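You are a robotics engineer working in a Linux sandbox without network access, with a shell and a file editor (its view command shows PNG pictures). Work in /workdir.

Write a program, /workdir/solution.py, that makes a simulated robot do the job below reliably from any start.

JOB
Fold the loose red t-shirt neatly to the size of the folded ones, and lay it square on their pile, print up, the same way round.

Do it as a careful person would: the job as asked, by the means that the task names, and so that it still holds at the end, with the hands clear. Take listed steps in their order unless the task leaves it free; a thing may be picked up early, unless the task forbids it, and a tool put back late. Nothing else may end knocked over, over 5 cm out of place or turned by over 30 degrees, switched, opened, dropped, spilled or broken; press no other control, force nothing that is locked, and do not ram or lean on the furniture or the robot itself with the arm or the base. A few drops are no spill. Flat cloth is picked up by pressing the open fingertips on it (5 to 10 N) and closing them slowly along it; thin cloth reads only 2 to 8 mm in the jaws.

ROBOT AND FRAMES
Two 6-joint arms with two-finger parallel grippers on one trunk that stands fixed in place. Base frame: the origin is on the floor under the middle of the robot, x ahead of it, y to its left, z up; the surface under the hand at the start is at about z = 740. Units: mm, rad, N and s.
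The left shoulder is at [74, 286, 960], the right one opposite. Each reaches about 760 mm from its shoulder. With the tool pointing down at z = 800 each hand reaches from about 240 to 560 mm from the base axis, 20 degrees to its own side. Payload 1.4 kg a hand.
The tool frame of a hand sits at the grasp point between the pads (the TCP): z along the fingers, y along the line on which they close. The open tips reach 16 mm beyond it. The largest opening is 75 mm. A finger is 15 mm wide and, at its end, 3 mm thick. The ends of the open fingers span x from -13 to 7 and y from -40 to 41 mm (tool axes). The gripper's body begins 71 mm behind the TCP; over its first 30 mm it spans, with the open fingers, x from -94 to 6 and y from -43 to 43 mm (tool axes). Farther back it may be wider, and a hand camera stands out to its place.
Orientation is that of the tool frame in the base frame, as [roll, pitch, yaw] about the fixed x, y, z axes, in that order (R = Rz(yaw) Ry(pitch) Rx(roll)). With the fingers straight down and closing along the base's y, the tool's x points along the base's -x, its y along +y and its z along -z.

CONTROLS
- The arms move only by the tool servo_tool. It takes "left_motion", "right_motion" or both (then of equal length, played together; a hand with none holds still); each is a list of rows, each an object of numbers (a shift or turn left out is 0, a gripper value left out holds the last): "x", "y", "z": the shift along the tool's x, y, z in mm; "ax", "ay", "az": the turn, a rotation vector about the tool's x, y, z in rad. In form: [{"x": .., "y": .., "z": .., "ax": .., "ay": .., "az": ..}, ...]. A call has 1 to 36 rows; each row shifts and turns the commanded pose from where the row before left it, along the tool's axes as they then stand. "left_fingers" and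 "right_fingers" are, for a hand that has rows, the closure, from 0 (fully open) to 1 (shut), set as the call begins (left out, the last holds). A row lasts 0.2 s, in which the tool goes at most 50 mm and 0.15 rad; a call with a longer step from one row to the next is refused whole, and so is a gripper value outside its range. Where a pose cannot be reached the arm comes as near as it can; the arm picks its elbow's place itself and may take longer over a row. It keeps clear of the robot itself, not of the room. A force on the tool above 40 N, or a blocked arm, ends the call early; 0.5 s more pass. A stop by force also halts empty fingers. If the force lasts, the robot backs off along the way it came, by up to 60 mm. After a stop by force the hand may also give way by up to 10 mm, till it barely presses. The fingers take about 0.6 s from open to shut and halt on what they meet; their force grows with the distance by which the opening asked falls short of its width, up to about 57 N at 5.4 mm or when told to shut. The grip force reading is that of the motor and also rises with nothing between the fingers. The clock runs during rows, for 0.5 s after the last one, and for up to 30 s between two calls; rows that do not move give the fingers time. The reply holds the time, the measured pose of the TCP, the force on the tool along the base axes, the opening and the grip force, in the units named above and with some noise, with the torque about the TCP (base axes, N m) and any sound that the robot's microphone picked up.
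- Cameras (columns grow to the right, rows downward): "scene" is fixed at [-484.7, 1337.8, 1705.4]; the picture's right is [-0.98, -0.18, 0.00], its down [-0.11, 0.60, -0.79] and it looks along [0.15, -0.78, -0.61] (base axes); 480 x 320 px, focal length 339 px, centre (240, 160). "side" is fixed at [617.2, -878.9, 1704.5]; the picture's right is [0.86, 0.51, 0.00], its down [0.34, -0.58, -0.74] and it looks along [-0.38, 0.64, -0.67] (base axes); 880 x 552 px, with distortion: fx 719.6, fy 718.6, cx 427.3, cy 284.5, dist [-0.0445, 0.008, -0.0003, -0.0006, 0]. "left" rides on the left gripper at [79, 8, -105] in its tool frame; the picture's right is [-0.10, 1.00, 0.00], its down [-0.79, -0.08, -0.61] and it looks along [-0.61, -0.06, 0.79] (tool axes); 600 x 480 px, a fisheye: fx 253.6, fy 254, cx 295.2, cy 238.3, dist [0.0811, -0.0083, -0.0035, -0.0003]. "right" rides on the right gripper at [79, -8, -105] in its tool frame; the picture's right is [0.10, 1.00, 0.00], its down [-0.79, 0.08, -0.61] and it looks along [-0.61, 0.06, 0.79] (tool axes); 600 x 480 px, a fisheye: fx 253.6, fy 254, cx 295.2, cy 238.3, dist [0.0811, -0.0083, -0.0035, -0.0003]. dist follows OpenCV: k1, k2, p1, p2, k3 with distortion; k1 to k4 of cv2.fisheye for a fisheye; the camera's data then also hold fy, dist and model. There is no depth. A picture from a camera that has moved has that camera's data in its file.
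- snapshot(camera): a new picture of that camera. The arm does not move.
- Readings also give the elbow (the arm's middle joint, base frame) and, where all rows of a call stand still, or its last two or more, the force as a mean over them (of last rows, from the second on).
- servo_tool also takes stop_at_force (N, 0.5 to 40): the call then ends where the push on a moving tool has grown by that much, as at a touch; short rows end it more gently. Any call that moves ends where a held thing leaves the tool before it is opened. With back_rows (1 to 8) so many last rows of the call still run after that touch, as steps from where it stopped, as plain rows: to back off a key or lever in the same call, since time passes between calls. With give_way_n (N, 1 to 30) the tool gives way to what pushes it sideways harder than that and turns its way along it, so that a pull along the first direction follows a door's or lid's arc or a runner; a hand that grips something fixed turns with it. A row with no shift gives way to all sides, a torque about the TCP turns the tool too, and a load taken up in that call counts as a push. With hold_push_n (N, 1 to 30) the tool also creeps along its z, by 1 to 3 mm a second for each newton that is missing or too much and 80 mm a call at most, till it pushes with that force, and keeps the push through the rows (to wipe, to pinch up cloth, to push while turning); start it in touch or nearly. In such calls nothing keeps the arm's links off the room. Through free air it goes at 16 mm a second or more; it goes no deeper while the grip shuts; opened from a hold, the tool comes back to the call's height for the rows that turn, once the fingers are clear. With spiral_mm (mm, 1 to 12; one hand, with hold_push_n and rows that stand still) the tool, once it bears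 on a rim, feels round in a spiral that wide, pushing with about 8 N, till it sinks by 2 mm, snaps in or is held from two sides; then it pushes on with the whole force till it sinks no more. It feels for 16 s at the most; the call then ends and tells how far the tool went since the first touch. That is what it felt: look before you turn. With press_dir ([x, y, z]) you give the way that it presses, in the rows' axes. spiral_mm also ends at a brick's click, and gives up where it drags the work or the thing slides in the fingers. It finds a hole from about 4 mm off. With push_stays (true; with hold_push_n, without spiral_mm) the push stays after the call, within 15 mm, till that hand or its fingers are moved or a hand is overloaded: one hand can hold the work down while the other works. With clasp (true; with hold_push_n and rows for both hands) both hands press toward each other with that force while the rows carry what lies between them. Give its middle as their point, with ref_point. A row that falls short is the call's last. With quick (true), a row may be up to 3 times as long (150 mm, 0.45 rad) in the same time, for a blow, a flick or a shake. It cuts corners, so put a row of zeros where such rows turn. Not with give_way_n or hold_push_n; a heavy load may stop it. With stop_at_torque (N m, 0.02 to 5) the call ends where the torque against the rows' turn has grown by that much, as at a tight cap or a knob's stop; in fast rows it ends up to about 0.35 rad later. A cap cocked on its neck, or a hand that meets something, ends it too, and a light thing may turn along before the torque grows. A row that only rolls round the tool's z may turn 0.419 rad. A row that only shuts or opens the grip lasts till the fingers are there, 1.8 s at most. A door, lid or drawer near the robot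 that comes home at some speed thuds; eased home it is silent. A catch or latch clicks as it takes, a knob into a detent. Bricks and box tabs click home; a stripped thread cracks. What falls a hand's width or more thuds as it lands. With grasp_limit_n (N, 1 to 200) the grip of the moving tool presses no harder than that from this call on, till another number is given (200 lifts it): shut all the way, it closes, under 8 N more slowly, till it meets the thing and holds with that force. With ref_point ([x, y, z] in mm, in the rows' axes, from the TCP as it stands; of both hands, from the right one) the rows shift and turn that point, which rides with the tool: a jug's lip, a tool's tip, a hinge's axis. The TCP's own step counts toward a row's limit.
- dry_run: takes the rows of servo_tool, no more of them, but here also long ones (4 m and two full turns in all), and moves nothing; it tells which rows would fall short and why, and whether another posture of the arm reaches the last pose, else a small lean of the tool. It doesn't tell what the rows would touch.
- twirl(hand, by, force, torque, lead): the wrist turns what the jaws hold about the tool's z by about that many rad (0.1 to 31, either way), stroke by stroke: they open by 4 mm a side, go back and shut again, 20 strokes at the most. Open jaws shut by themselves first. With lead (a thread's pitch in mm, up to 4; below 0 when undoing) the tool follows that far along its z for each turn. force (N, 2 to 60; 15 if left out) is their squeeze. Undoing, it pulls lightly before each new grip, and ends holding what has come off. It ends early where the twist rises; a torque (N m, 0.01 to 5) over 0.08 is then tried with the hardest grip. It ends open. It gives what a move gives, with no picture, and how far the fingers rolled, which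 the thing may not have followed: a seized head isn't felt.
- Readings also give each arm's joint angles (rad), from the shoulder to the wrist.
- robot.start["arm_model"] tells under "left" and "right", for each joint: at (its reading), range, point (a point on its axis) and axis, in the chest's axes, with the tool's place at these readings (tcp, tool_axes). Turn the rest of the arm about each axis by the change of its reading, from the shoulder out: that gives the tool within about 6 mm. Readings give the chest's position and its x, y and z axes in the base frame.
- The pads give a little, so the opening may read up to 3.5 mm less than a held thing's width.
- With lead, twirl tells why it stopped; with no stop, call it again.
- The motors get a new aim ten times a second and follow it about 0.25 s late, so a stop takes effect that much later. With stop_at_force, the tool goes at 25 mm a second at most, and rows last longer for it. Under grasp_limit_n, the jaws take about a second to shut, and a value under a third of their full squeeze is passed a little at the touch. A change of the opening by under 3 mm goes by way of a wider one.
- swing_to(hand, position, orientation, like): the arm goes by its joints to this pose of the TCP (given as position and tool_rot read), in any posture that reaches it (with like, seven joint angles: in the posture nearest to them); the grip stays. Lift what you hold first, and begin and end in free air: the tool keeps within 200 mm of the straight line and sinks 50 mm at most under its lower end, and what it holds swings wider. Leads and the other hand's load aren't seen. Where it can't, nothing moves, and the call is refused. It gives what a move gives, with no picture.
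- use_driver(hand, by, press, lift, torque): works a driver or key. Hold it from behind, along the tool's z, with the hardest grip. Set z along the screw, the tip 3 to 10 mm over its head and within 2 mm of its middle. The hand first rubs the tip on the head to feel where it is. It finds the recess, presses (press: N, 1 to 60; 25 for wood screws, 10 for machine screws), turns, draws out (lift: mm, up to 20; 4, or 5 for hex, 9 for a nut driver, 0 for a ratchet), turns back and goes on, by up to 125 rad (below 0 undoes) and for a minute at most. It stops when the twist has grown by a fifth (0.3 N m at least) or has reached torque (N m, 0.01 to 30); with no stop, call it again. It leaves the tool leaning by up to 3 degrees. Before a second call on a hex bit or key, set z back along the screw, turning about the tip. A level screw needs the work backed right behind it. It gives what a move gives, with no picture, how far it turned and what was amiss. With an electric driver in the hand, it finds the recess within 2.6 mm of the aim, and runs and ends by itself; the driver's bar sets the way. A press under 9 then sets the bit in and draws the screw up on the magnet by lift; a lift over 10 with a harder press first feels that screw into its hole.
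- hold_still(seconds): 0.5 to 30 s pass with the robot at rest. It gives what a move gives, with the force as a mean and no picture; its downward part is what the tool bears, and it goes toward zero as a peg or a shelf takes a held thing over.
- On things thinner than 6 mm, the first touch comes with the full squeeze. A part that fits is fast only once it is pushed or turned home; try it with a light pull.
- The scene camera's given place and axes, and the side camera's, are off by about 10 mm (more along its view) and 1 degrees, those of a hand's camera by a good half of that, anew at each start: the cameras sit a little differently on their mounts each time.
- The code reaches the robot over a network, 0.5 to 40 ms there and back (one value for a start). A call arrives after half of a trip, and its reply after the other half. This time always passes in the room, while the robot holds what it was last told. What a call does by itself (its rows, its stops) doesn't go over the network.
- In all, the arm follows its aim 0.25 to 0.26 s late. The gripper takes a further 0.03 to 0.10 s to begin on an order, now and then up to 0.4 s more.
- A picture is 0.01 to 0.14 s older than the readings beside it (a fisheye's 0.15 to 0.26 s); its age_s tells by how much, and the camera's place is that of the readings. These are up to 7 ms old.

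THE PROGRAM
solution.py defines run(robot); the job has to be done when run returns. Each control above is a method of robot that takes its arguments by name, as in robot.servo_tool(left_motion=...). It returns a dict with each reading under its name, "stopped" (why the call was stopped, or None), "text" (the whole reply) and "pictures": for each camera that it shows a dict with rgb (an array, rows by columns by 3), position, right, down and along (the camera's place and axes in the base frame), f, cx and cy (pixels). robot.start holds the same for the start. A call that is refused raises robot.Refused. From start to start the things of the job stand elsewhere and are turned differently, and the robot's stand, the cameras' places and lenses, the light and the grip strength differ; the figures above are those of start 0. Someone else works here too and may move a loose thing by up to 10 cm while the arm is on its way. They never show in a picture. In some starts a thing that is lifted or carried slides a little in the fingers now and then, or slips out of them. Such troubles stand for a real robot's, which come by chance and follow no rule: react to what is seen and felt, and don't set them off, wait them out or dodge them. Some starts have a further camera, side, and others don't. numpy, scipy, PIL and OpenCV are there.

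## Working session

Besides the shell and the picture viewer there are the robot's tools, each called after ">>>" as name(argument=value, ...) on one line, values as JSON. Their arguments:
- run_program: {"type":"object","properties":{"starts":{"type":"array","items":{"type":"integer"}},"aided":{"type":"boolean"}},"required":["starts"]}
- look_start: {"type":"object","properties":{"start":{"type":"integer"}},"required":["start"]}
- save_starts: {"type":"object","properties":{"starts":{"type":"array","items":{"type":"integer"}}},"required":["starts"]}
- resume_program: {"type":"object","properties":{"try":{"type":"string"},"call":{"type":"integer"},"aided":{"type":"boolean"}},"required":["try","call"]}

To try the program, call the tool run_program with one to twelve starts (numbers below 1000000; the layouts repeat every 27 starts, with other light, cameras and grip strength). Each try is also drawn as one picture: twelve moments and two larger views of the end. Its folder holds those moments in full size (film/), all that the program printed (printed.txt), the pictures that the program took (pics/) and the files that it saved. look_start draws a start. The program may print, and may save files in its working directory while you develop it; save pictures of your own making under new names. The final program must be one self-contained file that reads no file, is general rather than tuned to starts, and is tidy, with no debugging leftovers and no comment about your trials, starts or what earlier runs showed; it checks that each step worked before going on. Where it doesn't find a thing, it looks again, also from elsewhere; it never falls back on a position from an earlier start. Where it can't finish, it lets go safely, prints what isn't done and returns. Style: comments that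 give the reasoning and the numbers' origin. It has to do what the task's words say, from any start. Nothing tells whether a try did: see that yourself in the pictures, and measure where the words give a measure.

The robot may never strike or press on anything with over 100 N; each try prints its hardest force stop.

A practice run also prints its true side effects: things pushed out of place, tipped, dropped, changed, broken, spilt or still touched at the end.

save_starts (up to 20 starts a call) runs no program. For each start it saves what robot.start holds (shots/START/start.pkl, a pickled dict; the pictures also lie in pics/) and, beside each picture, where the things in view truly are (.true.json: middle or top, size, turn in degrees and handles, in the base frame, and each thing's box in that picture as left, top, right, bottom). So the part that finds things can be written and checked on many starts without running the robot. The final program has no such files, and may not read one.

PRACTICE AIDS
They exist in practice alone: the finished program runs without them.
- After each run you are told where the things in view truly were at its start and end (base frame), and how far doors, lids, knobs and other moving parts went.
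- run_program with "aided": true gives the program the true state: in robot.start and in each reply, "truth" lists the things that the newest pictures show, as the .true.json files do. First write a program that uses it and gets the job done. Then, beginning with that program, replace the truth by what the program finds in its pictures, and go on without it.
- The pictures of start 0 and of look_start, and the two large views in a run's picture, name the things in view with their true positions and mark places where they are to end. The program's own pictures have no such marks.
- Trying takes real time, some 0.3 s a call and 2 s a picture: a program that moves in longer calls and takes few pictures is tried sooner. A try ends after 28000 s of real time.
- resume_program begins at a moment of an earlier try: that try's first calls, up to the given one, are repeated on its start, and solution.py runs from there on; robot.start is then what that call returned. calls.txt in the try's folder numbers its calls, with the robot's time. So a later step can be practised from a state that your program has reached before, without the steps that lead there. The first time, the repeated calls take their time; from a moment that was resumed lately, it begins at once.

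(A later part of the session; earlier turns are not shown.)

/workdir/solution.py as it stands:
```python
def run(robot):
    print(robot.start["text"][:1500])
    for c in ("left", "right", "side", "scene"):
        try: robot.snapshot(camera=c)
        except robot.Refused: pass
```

>>> resume_program(try="051_start96", call=64, aided=true)

```text
start 96: the program ran to its end; ended at 75 s after 4 calls; force stops 0; side effects: child tee is still touched; picture: runs/054_start96/film.png
truly, at the start (base frame, mm): red t-shirt middle [438.0, 30.0, 744.0], its own corners (two of the hem, then the upper outer ends) [[222.0, 193.0, 756.0], [421.0, -70.0, 749.0], [567.0, -205.0, 743.0], [500.0, 79.0, 749.0]], the middle of its top edge [630.0, 55.0, 742.0], 82% lying open; folded red t-shirt middle [362.0, -412.0, 771.0], turned -84.0 degrees; red tape gun middle [406.0, 435.0, 769.0], turned 0.0 degrees; folded red t-shirt middle [374.0, -404.0, 750.0], turned -86.0 degrees
truly, at the end (base frame, mm): red t-shirt middle [495.0, -7.0, 747.0], its own corners (two of the hem, then the upper outer ends) [[527.0, 263.0, 755.0], [407.0, -44.0, 750.0], [382.0, -237.0, 741.0], [561.0, -35.0, 748.0]], the middle of its top edge [596.0, -160.0, 742.0], 77% lying open; folded red t-shirt middle [374.0, -404.0, 750.0], turned -86.0 degrees; folded red t-shirt middle [362.0, -412.0, 771.0], turned -84.0 degrees
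truly, parts that move: brown carton right bottom flap turns from 90 (shut) to 0 (open) degrees: -0 at the start, -0 to -0 on the way, -0 at the end; brown carton right wall turns from 90 (shut) to 0 (open) degrees: 2 at the start, 2 to 2 on the way, 2 at the end; brown carton back bottom flap turns from 90 (shut) to 0 (open) degrees: 0 at the start, 0 to 0 on the way, 0 at the end; brown carton back wall turns from 90 (shut) to 0 (open) degrees: 178 at the start, 178 to 178 on the way, 178 at the end; brown carton back top flap turns from 90 (shut) to 0 (open) degrees: 0 at the start, 0 to 0 on the way, 0 at the end
clock: 74.9
left_position: [438.9, -46.3, 792.3]
left_tool_rot: [-3.135, 0.15, 2.356]
left_force: [-0.8, 0.7, 0.5]
left_wrist_torque: [0.0, 0.06, -0.05]
left_finger_gap: 29.9
left_finger_force: 0.0
left_joint angles: [0.74, 1.232, 0.0, 0.623, 1.138, 1.559, -0.045]
left_elbow: [259.0, 119.0, 1048.0]
right_position: [520.6, -189.9, 780.6]
right_tool_rot: [-3.134, 0.476, -1.067]
right_force: [-2.8, -0.3, -0.2]
right_wrist_torque: [-0.01, -0.03, -0.05]
right_finger_gap: 3.5
right_finger_force: 28.2
right_joint angles: [0.161, 1.075, 0.0, 0.993, 1.241, 1.122, -1.951]
right_elbow: [308.8, -259.9, 1085.9]
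left joints allow a turn about the tool's z of: [2.094, -2.094]
chest position: [0.0, -0.1, 960.1]
chest axes: [[1.0, 0.0, 0.0], [0.0, 1.0, 0.0], [0.0, 0.0, 1.0]]
```

```bash
cd /workdir; cp dev/old/solution_051.py solution.py; ls runs/053_start103/pics runs/054_start96/pics | grep png; python3 - <<'E'
import cv2,glob,numpy as np
def g(r,c): return cv2.imread(sorted(glob.glob(f'/workdir/runs/{r}/pics/*_{c}.png'))[-1])
rows=[]
for r in ('053_start103','054_start96'):
    a=g(r,'left')[60:400,100:500]; b=g(r,'right')[60:400,100:500]
    try: s=g(r,'side'); s=cv2.resize(s,None,fx=340/s.shape[0],fy=340/s.shape[0])
    except Exception: s=np.zeros((340,500,3),np.uint8)
    s=np.pad(s,((0,0),(0,max(0,620-s.shape[1])),(0,0)))[:,:620]
    rows.append(np.hstack([a,b,s]))
cv2.imwrite('/workdir/view/a.png',np.vstack(rows))
E
```

```text
114_left.png
115_right.png
116_side.png
117_scene.png
078_left.png
079_right.png
080_side.png
081_scene.png
```

View /workdir/view/a.png

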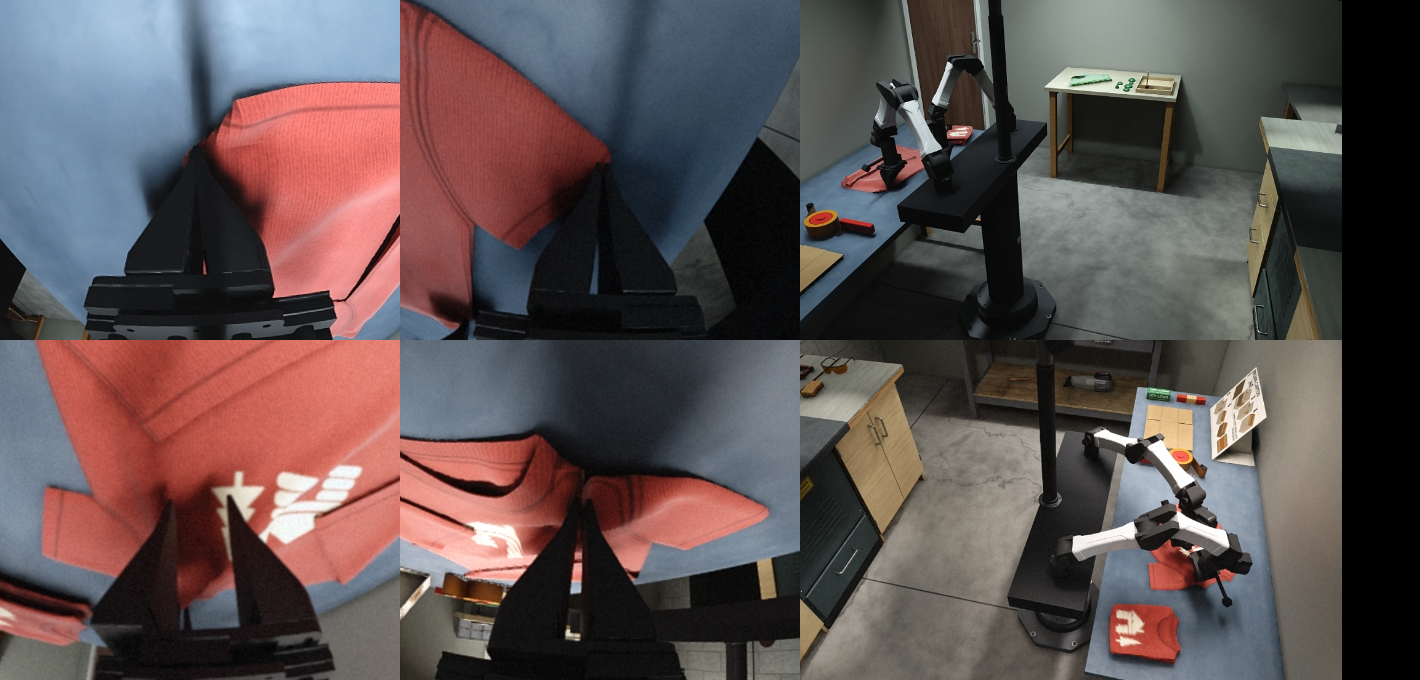

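```bash
cd /workdir; ls; ls dev; wc -l solution.py; cmp solution.py dev/old/solution_051.py && echo same
```

```text
dev
pics
runs
shots
solution.py
start0
view
ab.py
aid.py
ba.py
c1.py
cf.sh
crop.py
cross.py
dbg.py
e1.py
e2.py
e3.py
e4.py
e5.py
e6.py
e7.py
fake.py
fake2.py
fin.py
final.sh
fit.py
fit1.py
flap.py
geo.py
head.py
lay.py
ld.py
lib0.py
m1.py
mk.py
old
osheet.py
p0_base.py
p1_view.py
p2_motion.py
p3_shapes.py
p4_job.py
p5_run.py
pats.py
pile.py
pnp.pkl
pnp.py
probe.py
row.sh
sheet.py
show.py
sides.py
sidesq.py
sum.sh
tags.py
tanch.py
tbrown.py
tcal.py
tcol.py
tcorner.py
tfit.py
tflap.py
tfront.py
them.py
tlen.py
tlow.py
top.py
tover.py
tpat.py
tpath.py
tplate.py
tprint.py
tr.py
treach.py
trk.py
tslide.py
tsurvey.py
tsurvey2.py
ttrail.py
ttrans.py
upics.py
usheet.py
var.py
1299 solution.py
same
```

```bash
cd /workdir; cat dev/p4_job.py
```

```text
# ---------------------------------------------------------------- the job

# Places to look from, for the left hand and mirrored for the right: fingertips' x, y, z, yaw, tilt.
SURVEY = (335, 290, 1085, -42, 30)
CLOSER = (380, 220, 1040, -50, 22)
WIDER = (350, 420, 1085, -10, 25)
# High and low, near and far and turned both ways, so that each joint's error shows.
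CALIBRATION = ((290, 150, 980, 0, 0), (380, 150, 880, -5, 0), (540, 150, 850, -75, 0), (300, 170, 830, -85, 0),
               (430, 170, 860, 40, 0), (400, 140, 820, -30, 0), (470, 190, 1020, -30, 20), CLOSER, SURVEY)
STRIP, PACKET = 12.0, 20.0      # heights at which the outline is seen after the long folds and after the cross fold
PILE = 42.0         # height of the pile: two folded shirts of 21 mm
RIM = 4.0           # the rounded rim makes the pile look so much smaller all round than it is
TOLERANCE = 25.0    # how far the job lets the shirt's size and edges differ from the pile's


class Job:
    def __init__(self, robot):
        self.hands = Hands(robot)
        self.patch, self.level = None, CLOTH    # the shirt's outline as last seen, and the height it is seen at
        self.shirt = self.strip = None          # its frame as a spread shirt, and as a strip after the long folds
        self.flap = 0.0                         # how deep a corner of the hem was folded over when the shirt lay flat
        self.width = None                       # of the strip
        self.grips = {}                         # where the hands have taken it for the first fold
        self.pile = self.size = None            # frame (u toward the collar), length and width of the folded ones
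        self.free = None                        # the span in y of the free table
        self.front = self.back = None           # the x of its edges
        self.report = ""

    # ---- looking

    def look_from(self, place):
        x, y, z, yaw, tilt = place
        self.hands.travel({hand: (np.array([x, y * SIDE[hand], z]), down(yaw * SIDE[hand], tilt)) for hand in HANDS})
        return self.hands.look()

    def look_down(self, centre):
        """Two pictures of the right hand from either side of a spot, its camera 0.33 m over the pile."""
        hands, views = self.hands, []
        outward = bearing(centre - hands.arms["right"].base)
        for yaw in (outward + 65, outward - 65):
            hands.travel({"right": (at(centre + 20 * heading(yaw), 255), down(yaw))}, gap=OPEN)
            views += hands.look(["right"])
        return views

    def see(self, near):
        """Find the shirt's outline from above, looking from more places while part of it is out of view."""
        views = []
        for place in (CLOSER, SURVEY, WIDER):
            views += self.look_from(place)
            # It covers at least half a folded shirt's area, and lies to the right of the tape gun.
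            found = [patch for patch in patches(views, self.level) if patch.area > 20000 and patch.centre[1] < self.free[1]]
            if found:
                self.patch = max(found, key=lambda patch: patch.depth(near))
                # Near the wall, the cloth itself hides the table behind it.
                if (self.patch.seen | (self.patch.points[:, 0] > self.back - 30)).mean() > 0.8:
                    return
        raise Trouble("the shirt is not wholly to be seen")

    def survey(self):
        """Calibrate arms and cameras on the shirt, and find what stands round it."""
        hands, views = self.hands, []
        for place in (SURVEY,) + CALIBRATION:
            views += self.look_from(place)
        before, after = patches(views[:2]), patches(views[-2:])
        if not before or not after or np.linalg.norm(before[0].centre - after[0].centre) > 12:
            raise Trouble("the shirt is not to be seen lying still")
        sides = ConvexHull(before[0].points).equations
        misfits = calibrate(views, hands.arms, lambda p, margin: (p @ sides[:, :2].T + sides[:, 2]).max(1) < margin + 20)
        for hand in HANDS:
            hands.adopt(hand, hands.sent[hand])
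        if np.median(misfits) > 1.5:
            raise Trouble("the pictures of the shirt do not agree")
        views = views[-4:] + self.look_from(WIDER)
        self.front, self.back = table_span(views)
        if self.front > 300 or self.back < self.front + 500:    # the folds need this much depth within reach
            raise Trouble("the table is not wholly to be seen")
        shirt, *others = patches(views)
        # Of the other red things with table round them, the pile stands on the right and the tape gun on the left.
        others = sorted((patch for patch in others if patch.seen.mean() > 0.2), key=lambda patch: -patch.seen.sum())
        right = [patch for patch in others if patch.centre[1] < shirt.centre[1]]
        left = [patch for patch in others if patch.centre[1] > shirt.centre[1] and patch.centre[0] < self.front + 450]
        if not right:
            raise Trouble("the pile is not to be seen")
        # The gun's roll of tape stands out 20 mm beyond its red handle.
        self.free = right[0].points[:, 1].max(), min([patch.points[:, 1].min() - 20 for patch in left] + [480])
        self.find_pile(np.array([right[0].centre[0], self.free[0] - 110]))
        self.see(shirt.centre)

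    def find_pile(self, near):
        """Measure the pile from right above, where its height does not shift its outline."""
        for _ in range(3):
            patch = patch_near(self.look_down(near), near, PILE - 4)
            near, aside = patch.centre, np.linalg.norm(patch.centre - near)
            if aside < 40 and patch.seen.mean() > 0.6:
                pile, size = packet_in(patch)
                if self.pile and np.abs(size - self.size).max() > TOLERANCE:
                    raise Trouble("the shirt lies partly on the pile")
                self.pile, self.size = pile, size
                return
        raise Trouble("the pile is not wholly to be seen")

    def middle(self, wanted, right, left):
        """The y nearest to the wanted one with so much free table to either side; the pile's side counts first."""
        return max(min(wanted, self.free[1] - left), self.free[0] + right)

    # ---- touching

    def approach(self, spots, gap, count, only=None):
        """Bring the hands over their spots and look again.

        Returns the spots, shifted with the outline near them, or only along a given direction."""
        self.hands.travel({hand: (at(xy, Hands.TRAVEL), R) for hand, (xy, R) in spots.items()}, gap)
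        shifted = {}
        for view in self.hands.look(spots):
            xy, R = spots[view.hand]
            shift = drift(self.patch, patch_near([view], xy, self.level), xy, count)
            if shift is None or np.linalg.norm(shift) > 40:
                raise Trouble("the shirt does not lie where it was seen")
            shifted[view.hand] = xy + (shift if only is None else only * (shift @ only)), R
        return shifted

    def pinch(self, spots, gap, force=5, only=None):
        """Pinch up the cloth. Returns where each hand took it, or None if one holds nothing."""
        spots = self.approach(spots, gap, 70, only)
        empty = self.hands.pinch(spots, gap, force, 0.5 * (self.level - CLOTH))
        return None if empty else {hand: xy for hand, (xy, _) in spots.items()}

    def held(self, hands):
        if not all(self.hands.holds(hand) for hand in hands):
            raise Trouble("the cloth slipped out of the fingers")

    def slide(self, start, goal, spots, pivot, yaws):
        """Press on spots (u, v) of the cloth and slide it from one frame to another: the table is slippery."""
        def track(t):
            frame = between(start, goal, t, pivot)
            return {hand: (frame(*spot), down(yaws[hand] + wrap(goal.angle - start.angle) * t)) for hand, spot in spots.items()}
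        self.approach(track(0.0), 16, 150)
        self.hands.touch(track(0.0), 16, 3, self.level - CLOTH)
        self.hands.wipe(track, 3)
        self.hands.lift_off(spots, 25)
        self.see(goal(*pivot))

    def let_go(self):
        """Lower what the hands hold till it lies, open them and draw them up."""
        hands = self.hands
        for hand in HANDS:
            x, y, z = hands.aim[hand][0]
            with suppress(Trouble):
                if hands.holds(hand):
                    hands.move({hand: [((x, y, min(z, TABLE + 70)), None)]}, step=25)
            with suppress(Trouble):
                hands.stay([hand], gap=30)
        places = {hand: hands.aim[hand][0] for hand in HANDS}
        for hand in sorted(HANDS, key=lambda hand: -places[hand][2]) * 2:       # twice, as one may be in the other's way
            if hand in places:
                x, y, z = places[hand]
                with suppress(Trouble):
                    hands.move({hand: [((x, y + aside * SIDE[hand], max(z, TABLE + up)), None) for aside, up in ((15, 70), (70, 130))]})
                    del places[hand]

    @contextmanager
    def carrying(self):
        """Where a carry is cut short, let go: the look after it tells whether the fold was made."""
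        try:
            yield
        except Trouble as trouble:
            print("Letting go early: %s." % trouble)
            self.let_go()

    # ---- first long fold

    def first_fold(self):
        self.bring_near()
        self.take_shoulder()
        self.open_hem()
        self.take_hem()
        self.turn_over()

    def bring_near(self):
        """Turn the collar toward the right hand, so that each hand reaches one end of the shirt's right side."""
        shoulder = 515 + max(0, self.front - 200), self.middle(-190, 75, 500)
        goal = Frame(Frame(shoulder, -55)(30, 100), -55)
        self.shirt, matched = find_shirt(self.patch)
        # Less than a quarter of the outline's 1800 mm leaves the shirt's place in doubt.
        if matched < 450 or not len(self.patch.print):
            raise Trouble("the shirt does not lie spread out with its print up")
        self.flap = -self.patch.depth(self.shirt(HEM[0], -HEM[1]))
        for _ in range(3):
            self.shirt, matched = fit_shirt(self.patch, self.shirt, lambda u, v: (u > -300) & (v < 60), (40, 30, 20, 14, 10, 10))
            if matched < 250:
                raise Trouble("the shirt is crumpled")
            turned = wrap(goal.angle - self.shirt.angle)
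            if abs(turned) < 9 and np.linalg.norm(self.shirt(-30, -100) - goal(-30, -100)) < 30:
                return
            # Spots far apart on a diagonal draw the cloth between them round instead of rucking it.
            self.slide(self.shirt, goal, {"left": (-275, 122), "right": (-80, -135)}, (-210, 0),
                       {"left": -25 - turned / 2, "right": 25 - turned / 2})
            self.shirt = goal
        raise Trouble("the shirt does not slide into reach")

    def take_shoulder(self):
        """Pinch the right shoulder half the pile's width from the neck, where the crease is to begin."""
        top, _ = fit_shirt(self.patch, self.shirt, lambda u, v: (u > -100) & (v < 110), (25, 18, 12, 10))
        spot = top(-33, -self.size[1] / 2 - 4)      # 22 mm below the seam, so that the whole fingertips bear on cloth
        # The hand begins rolled far to the left, as it has to turn to the right with the shirt.
        self.grips = self.pinch({"right": (spot, self.hands.upright("right", spot, top.angle + 172))}, 30)
        if not self.grips:
            raise Trouble("the shoulder was not caught")

    def open_hem(self):
        """Wipe a folded-over corner of the hem open while the right hand holds the shirt by its shoulder."""
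        hands, shoulder, R = self.hands, self.grips["right"], self.hands.aim["right"][1]
        for wipes in range(5):
            shirt, patch = self.shirt, self.patch
            corner = shirt(HEM[0], -HEM[1])
            missing = -patch.depth(corner)
            if missing < 14 or (wipes > 1 and missing < 45):    # a small dog-ear falls open as the shirt hangs
                return
            if wipes == 4:
                raise Trouble("the hem does not open")
            # The wipe runs down the line of the crease, which the held shoulder keeps taut, and off the hem.
            start, end = shirt(-300, -115), shirt(HEM[0] - 28, -122)
            if missing > 45:
                u, v = shirt.local(patch.points).T
                inside = patch.seen & (u < -180) & (u > HEM[0] + 15) & (v > 25 - HEM[1]) & (v < 60)
                edge = line_through(patch.points[inside], bearing(patch.normals[inside].mean(0)))
                if missing > self.flap + 20:
                    # A ridge has shortened the shirt. It is drawn out first, by the cloth just inside the edge.
                    start = crossing(edge, Frame(shirt(0, -115), shirt.angle + 90)) + 35 * shirt.u
                    end = start - (1.5 * (missing - self.flap) + 20) * shirt.u
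                else:
                    # The flap's tip is the corner's mirror image in the edge that cuts it off.
                    start = mirrored(corner, edge) + 24 * shirt.u + 16 * shirt.v
            way = unit(end - start)
            # The hands work 150 mm apart here, so they lean away from each other.
            hands.move({"right": [(at(shoulder, 28), lean(R, way, 32))]})

            def track(t):
                return {"left": (start + (end - start) * t, down(bearing(-way), 7 - 27 * min(1, 2 * t)))}
            hands.touch(track(0.0), 30, 2)
            with suppress(Trouble):     # however far it got, the look after it tells what is left to do
                hands.wipe(track, 2, stops=(0.5, 1.0))
            hands.lift_off(["left"], 30)
            self.held(["right"])
            shirt = Frame(Frame(shoulder, shirt.angle)(33, 105), shirt.angle)
            hands.move({"left": [(at(shirt(-330, -40), 230), down(shirt.angle, 0))], "right": [(at(shoulder, 12), R)]})
            self.patch = patch_near(hands.look(["left"]), shirt(-300, -50), CLOTH)
            fit, matched = fit_shirt(self.patch, shirt, lambda u, v: u < -230)
            # A fit that misses the held shoulder has taken the flap's edge for the hem.
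            self.shirt = fit if matched > 200 and np.linalg.norm(fit(-33, -105) - shoulder) < 50 else shirt

    def take_hem(self):
        """Pinch the hem where the crease is to end."""
        hands = self.hands
        hem = straight_edge(self.patch, self.shirt, np.array([-1.0, 0]), (-150, -50))
        side = straight_edge(self.patch, self.shirt, np.array([0, -1.0]), (-390, -250))
        # The pinch gathers 25 mm of the side's width, and the crease forms beyond that.
        crease = Frame(side(self.size[1] / 2 - HEM[1] + 25, 0), side.angle)
        # Front and back together read 3 mm and more in the jaws. The front alone would hang in pleats.
        for inset, least in ((26, 2.95), (32, 2.95), (38, 2.95), (30, 2.0)):
            spot = crossing(Frame(hem(-inset, 0), hem.angle), crease)
            grip = self.pinch({"left": (spot, hands.upright("left", spot, bearing(self.grips["right"] - spot)))}, 46, 6)
            if grip and hands.reading["left_finger_gap"] > least:
                self.grips.update(grip)
                return
            hands.stay(["left"], gap=46)
        raise Trouble("the hem was not caught")

    def turn_over(self):
        """Lift the shirt by its crease till it hangs at the table's front, and draw it away onto its face."""
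        hands, grips = self.hands, self.grips
        ridge = Frame((grips["left"] + grips["right"]) / 2, bearing(grips["right"] - grips["left"]))
        half = np.linalg.norm(grips["right"] - grips["left"]) / 2 + 4       # 4 mm more keep the crease taut
        y, near = self.middle(0, 260, 260), max(225, self.front + 15)
        far = near + 385
        yaws = {hand: bearing(-hands.aim[hand][1][:2, 0]) for hand in HANDS}

        def poses(*way):
            return {hand: [(at(Frame(middle, angle)(-SIDE[hand] * half, 0), height), down(yaws[hand] + angle - ridge.angle))
                           for middle, angle, height in way] for hand in HANDS}
        # From the crease to the far cuff the shirt measures 360 mm.
        lift = poses((ridge.origin - [30, 0], ridge.angle - 10, 170), ((near + 75, y), -78, 300), ((near, y), -90, 372))
        # Sinking about as fast as it is drawn, the cloth lies down without sliding; the last stretch pulls it flat.
        lay = poses(((near + 30, y), -90, 342), ((near + 235, y), -90, 130), ((far - 35, y), -90, 22), ((far, y), -90, 14))
        hands.move(poses((ridge.origin, ridge.angle, 60)), step=30)
        self.held(HANDS)
        with self.carrying():
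            with suppress(Trouble):     # however high it got, drawing it away is the flattest way to put it down
                hands.move(lift, step=30)
            hands.move(lay, step=30)
            hands.settle({hand: lay[hand][-1][0] - UP * 6 for hand in HANDS}, within=4)
            self.held(HANDS)
            hands.stay(HANDS, gap=26)
        self.shirt = Frame((far - 90, y - half - 28), -90)
        self.see(self.shirt(-210, 0))
        self.shirt, matched = fit_shirt(self.patch, self.shirt, lambda u, v: v < 80)
        if matched < 350 or len(self.patch.print) > 400:    # the open side's outline is 1050 mm long
            raise Trouble("the shirt did not come to lie flat on its face")

    # ---- second long fold

    def second_fold(self):
        """Fold the near side in by its cuff and hem corner, so that the collar lies midway between the creases."""
        hands, patch = self.hands, self.patch
        self.shirt = shirt = fit_shirt(patch, self.shirt, lambda u, v: v < 80)[0]
        crease = straight_edge(patch, shirt, np.array([0, 1.0]), (-380, -50))
        collar, _ = fit_shirt(patch, shirt, lambda u, v: (u > -40) & (v < 75), (20, 12, 10))
        # The strip is made no wider than the pile: the two halves of the cross fold never quite coincide.
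        width = np.clip(-2 * crease.local(collar.origin)[0], self.size[1] - 8, self.size[1] + 2)
        line = Frame(crease(-width, 0), crease.angle)
        sleeve, _ = fit_shirt(patch, shirt, lambda u, v: (u > -190) & (v < -150), (30, 20, 12, 10))
        side, _ = fit_shirt(patch, shirt, lambda u, v: (u < -260) & (v < 0), (30, 20, 12, 10))
        inward = {"right": unit(sleeve.v - 0.27 * sleeve.u), "left": side.v}
        # With 32 mm between them, one finger stands on the cloth and the other scoops its edge off the table.
        along = [side(HEM[0] + u, 4 - HEM[1]) for u in (17, 30, 45, 60)]    # farther from a corner that is turned under
        spots = {"right": sleeve(CUFF[0], -CUFF[1]) + 10 * inward["right"],
                 "left": next((spot for spot in along if patch.depth(spot) > -5), along[0])}
        if min(patch.depth(spot) for spot in spots.values()) < -12:
            raise Trouble("the sleeve or the side does not lie open")
        spots = self.pinch({hand: (spot, hands.upright(hand, spot, bearing(inward[hand]) - 90 * SIDE[hand]))
                            for hand, spot in spots.items()}, 32)
        if not spots:
            raise Trouble("the side was not caught")
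        # Each hand ends short of its spot's mirror image by the cloth that the fold and the pinch take up.
        short = {"left": 30, "right": 46}
        paths = {hand: arc(spots[hand], mirrored(spots[hand], line) - short[hand] * line.u, hands.aim[hand][1]) for hand in HANDS}
        with self.carrying():
            hands.follow(paths, step=28)
            hands.settle({hand: paths[hand][-1][0] for hand in HANDS}, within=4)
            self.held(HANDS)
            hands.stay(HANDS, gap=26)
            # The pinched edge still points back; the opened fingers stroke it over.
            hands.move({hand: [(hands.aim[hand][0] + np.r_[22 * crease.u, 2], None)] for hand in HANDS}, step=12)
        self.level = STRIP
        self.see(shirt(-210, 0))
        self.strip, (_, width) = rectangle(self.patch, shirt.angle)
        if width > self.size[1] + 2 * TOLERANCE:
            self.level = CLOTH
            raise Trouble("the side did not stay folded in")

    # ---- cross fold

    def turn_strip(self):
        """Slide the strip round till its collar faces the robot: it then points the pile's way once folded."""
        for _ in range(3):
            self.strip, (length, self.width) = rectangle(self.patch, self.strip.angle)
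            if length < -HEM[0] - 40:
                raise Trouble("the strip does not lie flat")
            goal = Frame((max(238, self.front + 15) + length / 2, self.middle(0, 260, 0)), 180)
            turned = wrap(goal.angle - self.strip.angle)
            if abs(turned) < 9 and np.linalg.norm(self.strip.origin - goal.origin) < 30:
                return
            # The right hand presses on the bare back below the collar, clear of the cuffs that could catch a finger.
            self.slide(self.strip, goal, {"left": (-130, -50), "right": (178, 0)}, (0, 0),
                       {"left": -80 - turned, "right": -25 - turned})
            self.strip = goal
        raise Trouble("the strip does not slide into reach")

    def take_corner(self, hand):
        """Pinch all layers at one end of the strip's shoulder line. Returns the spot."""
        strip, points = self.strip, self.strip.local(self.patch.points)
        side = points[points[:, 0] > points[:, 0].max() - 80, 1] * -SIDE[hand]
        v = -SIDE[hand] * (np.percentile(side, 90) - 17)
        edge = points[np.abs(points[:, 1] - v) < 4, 0].max()
        # The left hand shades the end for the right one, whose close look therefore counts only sideways.
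        # Close looks find that end some 5 mm farther out than the overview does.
        only, more, tilt = (None, 0, 0) if hand == "left" else (strip.v, 5, 12)
        for bite in (38, 43, 48):       # how far the inner finger reaches over the edge; the outer stands 7 mm off it
            spot = strip(edge + more - (bite - 7) / 2, v)
            if self.pinch({hand: (spot, lean(down(strip.angle + 90 * SIDE[hand], tilt), -strip.u, 6))}, bite + 7, 7, only):
                return spot
            self.hands.stay([hand], gap=30)
        raise Trouble("a shoulder was not caught")

    def cross_fold(self):
        """Roll the shoulders over onto the hem, which brings print and collar up."""
        self.turn_strip()
        hands, strip = self.hands, self.strip
        # Two upright hands do not fit side by side: the left one pinches first and leans far out of the way.
        spots = {"left": self.take_corner("left")}
        hands.move({"left": [(at(spots["left"], 16), down(strip.angle + 90, 42))]})
        spots["right"] = self.take_corner("right")
        # The grips go twice the packet's length, less the cloth beyond them and in the fold.
        far = 2 * self.size[0] - 44
        middle = strip.local((spots["left"] + spots["right"]) / 2)[0]

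        def pose(hand, gone, height, swing):
            u, v = strip.local(spots[hand])
            # The right hand takes more layers, which turns the lower half a little to the left: the upper half follows.
            share = gone / far
            xy = strip(middle - gone + (u - middle) * (1 - 2 * share) - 4 * share * SIDE[hand], v - 2 * SIDE[hand] - 5 * share)
            return at(xy, height), lean(down(strip.angle + 90 * SIDE[hand], 24), -strip.u, swing)
        hands.move({hand: [pose(hand, 5, 40, 5)] for hand in HANDS}, step=30)
        self.held(HANDS)
        with self.carrying():
            # A low roll leaves the lower half its weight on the table, so that it is not dragged along.
            hands.move({hand: [pose(hand, 75, 70, -10), pose(hand, 0.58 * far, 70, -20), pose(hand, far - 60, 62, -15)]
                        for hand in HANDS}, step=30)
            # The arms trail their command at this reach; making that up beforehand lets both come down together.
            ends = {hand: pose(hand, far, 30, -15) for hand in HANDS}
            hands.move({hand: [(tip + hands.aim[hand][0] - hands.tip(hand), R)] for hand, (tip, R) in ends.items()}, step=25)
            self.held(HANDS)
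            hands.stay(HANDS, gap=26)
            hands.move({hand: [(hands.aim[hand][0] + np.r_[-30 * strip.u, -14], None)] for hand in HANDS}, step=12)
        self.level = PACKET
        self.see(strip(-110, 0))
        # Seen aslant, raised shoulders make the packet look up to 40 mm larger than it is.
        if len(self.patch.print) < 400 or (packet_in(self.patch)[1] > self.size + 40 + TOLERANCE).any():
            self.level = STRIP
            raise Trouble("the shoulders did not stay folded over")

    # ---- onto the pile

    def put_on_pile(self):
        """Draw the packet onto the pile by the corner between its fold and its right side, which holds all layers."""
        self.find_pile(self.pile.origin)
        packet, _ = packet_in(self.patch)
        inward = unit(packet.u + packet.v)
        spot = self.patch.farthest(-inward) + 11 * inward       # the outer finger stands 12 mm off the corner
        grip = self.pinch({"right": (spot, lean(down(bearing(inward) - 90), inward, 16))}, 46)
        if not grip:
            raise Trouble("the packet was not caught")
        # The inner finger stays on the cloth as the jaws shut, so the grip comes to lie inside the corner.
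        start = Frame(grip["right"] + 16 * inward, packet.angle)
        goal = Frame(self.pile(22 - self.size[0] / 2, 30 - self.width / 2), self.pile.angle)
        frames = trailing(start, goal)
        steps = [np.linalg.norm(b.origin - a.origin) for a, b in zip(frames, frames[1:])]
        to_go = sum(steps) - np.r_[0, np.cumsum(steps)]
        # The cloth hangs 20 mm under the fingertips and the arm sags 15 mm. Held well over the pile,
        # the packet's underside is a ramp that slides up its rim instead of pushing it.
        heights = PILE + np.interp(to_go, (0, 25, 130, 330, 400), (18, 63, 68, 65, 30))
        path = [(at(frame.origin, z), lean(down(frame.angle - 45), frame.u + frame.v, 35)) for frame, z in zip(frames, heights)]
        self.lay_down(path, -unit(self.pile.u + self.pile.v))

    def tug(self, packet, width):
        """Draw the packet onto the pile's middle line by the edge that falls short of the pile's."""
        hands, aside = self.hands, self.pile.local(packet.origin)[1]
        side, turned = -np.sign(aside), np.radians(wrap(packet.angle - self.pile.angle))
        # Pulled off its middle, a plate turns as it slides; the packet's radius of gyration is about 70 mm.
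        u, v = np.clip(70**2 * turned / aside, -50, 40), side * (width / 2 - 16)    # the outer finger stands off the edge
        spot, outward = packet(u, v), side * packet.v
        R = hands.upright("right", spot, packet.angle)
        if hands.pinch({"right": (spot, lean(R, -outward, 6))}, 46, 5, PILE + 7):
            raise Trouble("the packet's side was not caught")
        # Pushed or drawn flat, the packet takes the pile along; with its side lifted it slides on it.
        # The lifting itself draws it some 8 mm of the way.
        way = Frame(hands.tip("right")[:2], self.pile.angle)
        self.lay_down([(at(way(share * turned * v, -share * (aside + 8 * side + turned * u)), PILE + z), lean(R, -outward, 25))
                       for share, z in ((0, 62), (0.5, 62), (1, 18))], outward)

    def lay_down(self, path, outward):
        """Draw the packet along a path that ends on the pile, and leave it there."""
        hands = self.hands
        hands.move({"right": path[:1]}, step=20)
        self.held(["right"])
        hands.follow({"right": path[1:]}, step=18)
        self.held(["right"])
        hands.settle({"right": path[-1][0]}, within=3)
        hands.stay(["right"], gap=36)
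        hands.move({"right": [(hands.aim["right"][0] + np.r_[25 * outward, 30], None)]})

    def square_up(self):
        """Measure from above how the shirt lies on the pile, and draw it into place where it overhangs."""
        for tugs in range(3):
            stack = patch_near(self.look_down(self.pile.origin), self.pile.origin, PILE + 12)
            packet, size = packet_in(stack)
            u, v = self.pile.local(stack.points).T
            left, right = (np.sort(side * v)[-4] - self.size[1] / 2 - RIM for side in (1, -1))
            # The packet is 8 mm wider than the strip was; what the stack has more than that is the pile showing.
            width = min(size[1], self.width + 8)
            packet = Frame(packet(0, np.sign(left - right) * (size[1] - width) / 2), packet.angle)
            if tugs == 2 or max(left, right) < 18 or abs(self.pile.local(packet.origin)[1]) < 5:
                break
            self.tug(packet, width)
        beyond = max(left, right, np.sort(np.abs(u))[-4] - self.size[0] / 2 - RIM)
        turned = wrap(packet.angle - self.pile.angle)
        self.report = ("the shirt measures %.0f x %.0f mm on a pile of %.0f x %.0f mm, is turned by %.0f degrees "
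                       "and reaches %.0f mm beyond the pile" % (*size, *(self.size + 2 * RIM), turned, max(beyond, 0)))
        if beyond > TOLERANCE or abs(turned) > 12 or np.abs(size - self.size - 2 * RIM).max() > TOLERANCE:
            raise Trouble(self.report)

    # ---- the whole

    def attempt(self, step, tries):
        """Do a step; where it does not work, let go, look again and begin it anew. Returns why it failed at first."""
        reasons = []
        while len(reasons) < tries:
            try:
                if reasons and self.patch:
                    self.see(self.patch.centre)
                step()
                return None
            except (Trouble, ValueError, IndexError) as trouble:    # a fit fails where the outline lacks the part it needs
                reasons.append(trouble)
                self.let_go()
        return reasons[0]
```

```bash
cd /workdir; cat dev/p2_motion.py; cat dev/p5_run.py
```

```text
# ---------------------------------------------------------------- moving the hands

class Trouble(Exception):
    """A step did not work."""


class Hands:
    """Moves of both arms. A pose is (point between the fingers' ends, tool axes), as they truly stand."""

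    HOVER = 14.0        # height over the cloth's support from which a hand feels its way down
    TRAVEL = 75.0       # height of the fingertips on the way; the tape gun is 58 mm high
    SQUEEZE = 25        # N; holds the shirt's weight many times over

    def __init__(self, robot):
        self.robot, self.reading = robot, dict(robot.start)
        chest = np.array(robot.start["chest position"])
        self.arms = {hand: Arm(robot.start["arm_model"][hand], chest) for hand in HANDS}
        self.sent, self.aim = {}, {}        # the commanded pose as the robot reckons it, and with its errors undone
        for hand in HANDS:
            self.adopt(hand, self.read(hand))

    def angles(self, hand):
        return np.array(self.reading[hand + "_joint angles"])[self.arms[hand].used]

    def read(self, hand):
        return np.array(self.reading[hand + "_position"], float), Rotation.from_euler("xyz", self.reading[hand + "_tool_rot"]).as_matrix()

    def corrected(self, hand, pose):
        shift, rotation = self.arms[hand].correction(self.angles(hand))
        return pose[0] + shift + rotation @ pose[1] @ TIP, rotation @ pose[1]

    def tip(self, hand):
        return self.corrected(hand, self.read(hand))[0]

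    def holds(self, hand):
        """Shut jaws read under 1 mm when empty."""
        return 1.0 < self.reading[hand + "_finger_gap"] < 20

    def adopt(self, hand, sent):
        self.sent[hand], self.aim[hand] = sent, self.corrected(hand, sent)

    def believe(self, hand, tip):
        """Take the command to stand at this point: pressing moves it by an amount that is not told."""
        self.adopt(hand, (self.sent[hand][0] + tip - self.aim[hand][0], self.sent[hand][1]))

    def servo(self, rows, gap, options):
        arguments = dict(options)
        for hand in rows:
            arguments[hand + "_motion"] = [dict(zip(("x", "y", "z", "ax", "ay", "az"), map(float, row))) for row in rows[hand]]
            opening = gap.get(hand) if isinstance(gap, dict) else gap
            if opening is not None:
                arguments[hand + "_fingers"] = float(1 - opening / OPEN)
        try:
            self.reading.update(self.robot.servo_tool(**arguments))
            moving = any(np.any(rows[hand]) for hand in rows)
            why = self.reading["stopped"] or (moving and "out of reach" in self.reading["text"] and "out of reach")
        except self.robot.Refused as refusal:
            why = str(refusal)
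        if why:
            for hand in rows:
                self.adopt(hand, self.read(hand))
            raise Trouble("a move was cut short: %s" % why)

    def stay(self, hands, rows=1, gap=None, **options):
        self.servo({hand: np.zeros((rows, 6)) for hand in hands}, gap, options)

    def commands(self, hand, path):
        """The poses to command for a path: leaned outward where reach asks for it, with the arm's errors undone."""
        arm, index = self.arms[hand], np.arange(len(path))
        leans, poses = np.zeros(len(path)), path
        for _ in range(2):      # the joints' limits hold for the poses as read, which the first round finds
            leans += [arm.lean_needed(tip, R) for tip, R in poses]
            leans = (leans - 4 * np.abs(index - index[:, None])).max(1)     # eased in and out over the neighbours
            q, poses = self.angles(hand), []
            for (tip, R), degrees in zip(path, leans):
                R = lean(R, tip[:2] - arm.base, degrees)
                q = arm.angles(tip - R @ TIP, R, q)
                shift, rotation = arm.correction(q)
                poses.append((tip - shift + (rotation.T @ R - R) @ TIP, arm.within_roll(tip, rotation.T @ R)))
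        return [self.sent[hand]] + [(tip - R @ TIP, R) for tip, R in poses]

    def follow(self, paths, gap=None, step=46.0, **options):
        """Take the hands along their paths, in step with each other, at most step mm a row."""
        count = max(len(path) for path in paths.values())
        paths = {hand: self.commands(hand, path + path[-1:] * (count - len(path))) for hand, path in paths.items()}
        cost = np.max([[max(np.linalg.norm(b[0] - a[0]) / step, np.linalg.norm(turn_of(a[1].T @ b[1])) / 0.14, 1e-3)
                        for a, b in zip(path, path[1:])] for path in paths.values()], 0)
        total = np.r_[0, np.cumsum(cost)]
        marks = np.interp(np.linspace(0, total[-1], int(np.ceil(total[-1])) + 1)[1:], total, np.arange(count + 1))
        for first in range(0, len(marks), 36):
            rows = {hand: [] for hand in paths}
            for hand, path in paths.items():
                for mark in marks[first:first + 36]:
                    i = min(int(mark), count - 1)
                    (p0, R0), (p1, R1) = self.sent[hand], blend(path[i], path[i + 1], mark - i)
                    rows[hand].append(np.r_[R0.T @ (p1 - p0), turn_of(R0.T @ R1)])
                    self.sent[hand] = p1, R1
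            self.servo(rows, gap, options)
        for hand in paths:
            self.adopt(hand, self.sent[hand])

    def move(self, goals, **options):
        """Straight moves through a list of poses for each hand; axes left out stay as they are."""
        paths = {}
        for hand, poses in goals.items():
            paths[hand], last = [], self.aim[hand]
            for tip, R in poses:
                pose = np.array(tip, float), last[1] if R is None else R
                paths[hand] += [blend(last, pose, t) for t in (0.25, 0.5, 0.75, 1.0)]
                last = pose
        self.follow(paths, **options)

    def travel(self, goals, gap=None, clear=0.0):
        """Go to poses by way of a height that clears everything on the table."""
        level = TABLE + clear + self.TRAVEL
        raised = lambda tip: np.r_[tip[:2], max(tip[2], level)]
        self.move({hand: [(raised(self.aim[hand][0]), None), (raised(tip), R), (tip, R)] for hand, (tip, R) in goals.items()}, gap=gap)

    def settle(self, goals, within=2.5):
        """Joint friction leaves a hand some millimetres off: command the rest."""
        for _ in range(3):
            misses = {hand: tip - self.tip(hand) for hand, tip in goals.items()}
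            if max(np.abs(miss * [1, 1, 0.6]).max() for miss in misses.values()) < within:
                break
            self.follow({hand: [(self.aim[hand][0] + 0.85 * miss, self.aim[hand][1])] for hand, miss in misses.items()})

    def upright(self, hand, xy, yaw):
        """The steepest tool that reaches a spot with both fingertips level, closing as nearly across yaw as may be."""
        arm = self.arms[hand]
        outward = bearing(xy - arm.base)
        off = np.clip(wrap(yaw - outward), -110, 110)       # the hand rolls 118 degrees either way
        for share in (1.0, 0.8, 0.6, 0.4, 0.2, 0.0):
            for tilt in range(0, 42 if share < 0.5 else 26, 2):
                R = down(outward + off * share, tilt if abs(off * share) < 90 else -tilt)
                if not any(arm.lean_needed(at(xy, z), R) for z in (-15, 30)):
                    return R
        raise Trouble("the %s hand does not reach %s" % (hand, np.round(xy)))

    def touch(self, spots, gap, force, height=0.0):
        """Set the fingertips down on spots (hand: point, axes) and press."""
        self.travel({hand: (at(xy, height + self.HOVER + 3), R) for hand, (xy, R) in spots.items()}, gap, height)
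        self.settle({hand: at(xy, height + self.HOVER) for hand, (xy, R) in spots.items()})
        self.stay(spots, 8, hold_push_n=force)

    def lift_off(self, hands, by):
        """End a press and rise; the command then lies about 10 mm under the cloth."""
        for hand in hands:
            self.believe(hand, np.r_[self.aim[hand][0][:2], self.tip(hand)[2] - 10])
        self.move({hand: [(self.aim[hand][0] + UP * (by + 10), None)] for hand in hands}, step=25)
        for hand in hands:
            self.believe(hand, self.tip(hand) + UP * 3)

    def pinch(self, spots, gap, force=5, height=0.0):
        """Pinch up the cloth at spots. Returns the hands that hold nothing."""
        self.touch(spots, gap, force, height)
        self.stay(spots, gap=0, hold_push_n=force, grasp_limit_n=self.SQUEEZE)
        self.lift_off(spots, 12)
        return [hand for hand in spots if not self.holds(hand)]

    def wipe(self, track, force, stops=(0.2, 0.55, 1.0), step=20.0):
        """Slide pressing hands along track(t), t from 0 to 1, making up at each stop what they lag."""
        lead = {hand: self.aim[hand][0][:2] - xy for hand, (xy, R) in track(0.0).items()}
        lag = {hand: xy - self.tip(hand)[:2] for hand, (xy, R) in track(0.0).items()}
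        for t0, t1 in zip((0.0,) + stops, stops):
            paths = {hand: [] for hand in lead}
            for share in np.linspace(0, 1, 6)[1:]:
                for hand, (xy, R) in track(t0 + (t1 - t0) * share).items():
                    paths[hand].append((np.r_[xy + lead[hand] + lag[hand] * min(1, 2 * share), self.aim[hand][0][2]], R))
            self.follow(paths, step=step, hold_push_n=force)
            for hand, (xy, R) in track(t1).items():
                lead[hand], lag[hand] = lead[hand] + lag[hand], xy - self.tip(hand)[:2]

    def look(self, hands=HANDS):
        time.sleep(0.4)     # a picture is up to 0.26 s old, and the arm has to be at rest in it
        views = []
        for hand in hands:
            self.reading.update(self.robot.snapshot(camera=hand))
            views.append(View(hand, self.arms[hand], self.reading["pictures"][hand], self.reading))
        return views


def run(robot):
    job = Job(robot)
    steps = (("find the shirt and the pile", job.survey, 3),
             ("fold in the first side", job.first_fold, 4),
             ("fold in the second side", job.second_fold, 4),
             ("fold the shirt across", job.cross_fold, 3),
             ("lay it on the pile", job.put_on_pile, 3),
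             ("have it lie square on the pile", job.square_up, 2))
    for done, (_, step, tries) in enumerate(steps):
        reason = job.attempt(step, tries)
        if reason:
            print("Not done: %s (%s)." % (", ".join(name for name, _, _ in steps[done:]), reason))
            return
    print("Done: %s." % job.report)
```

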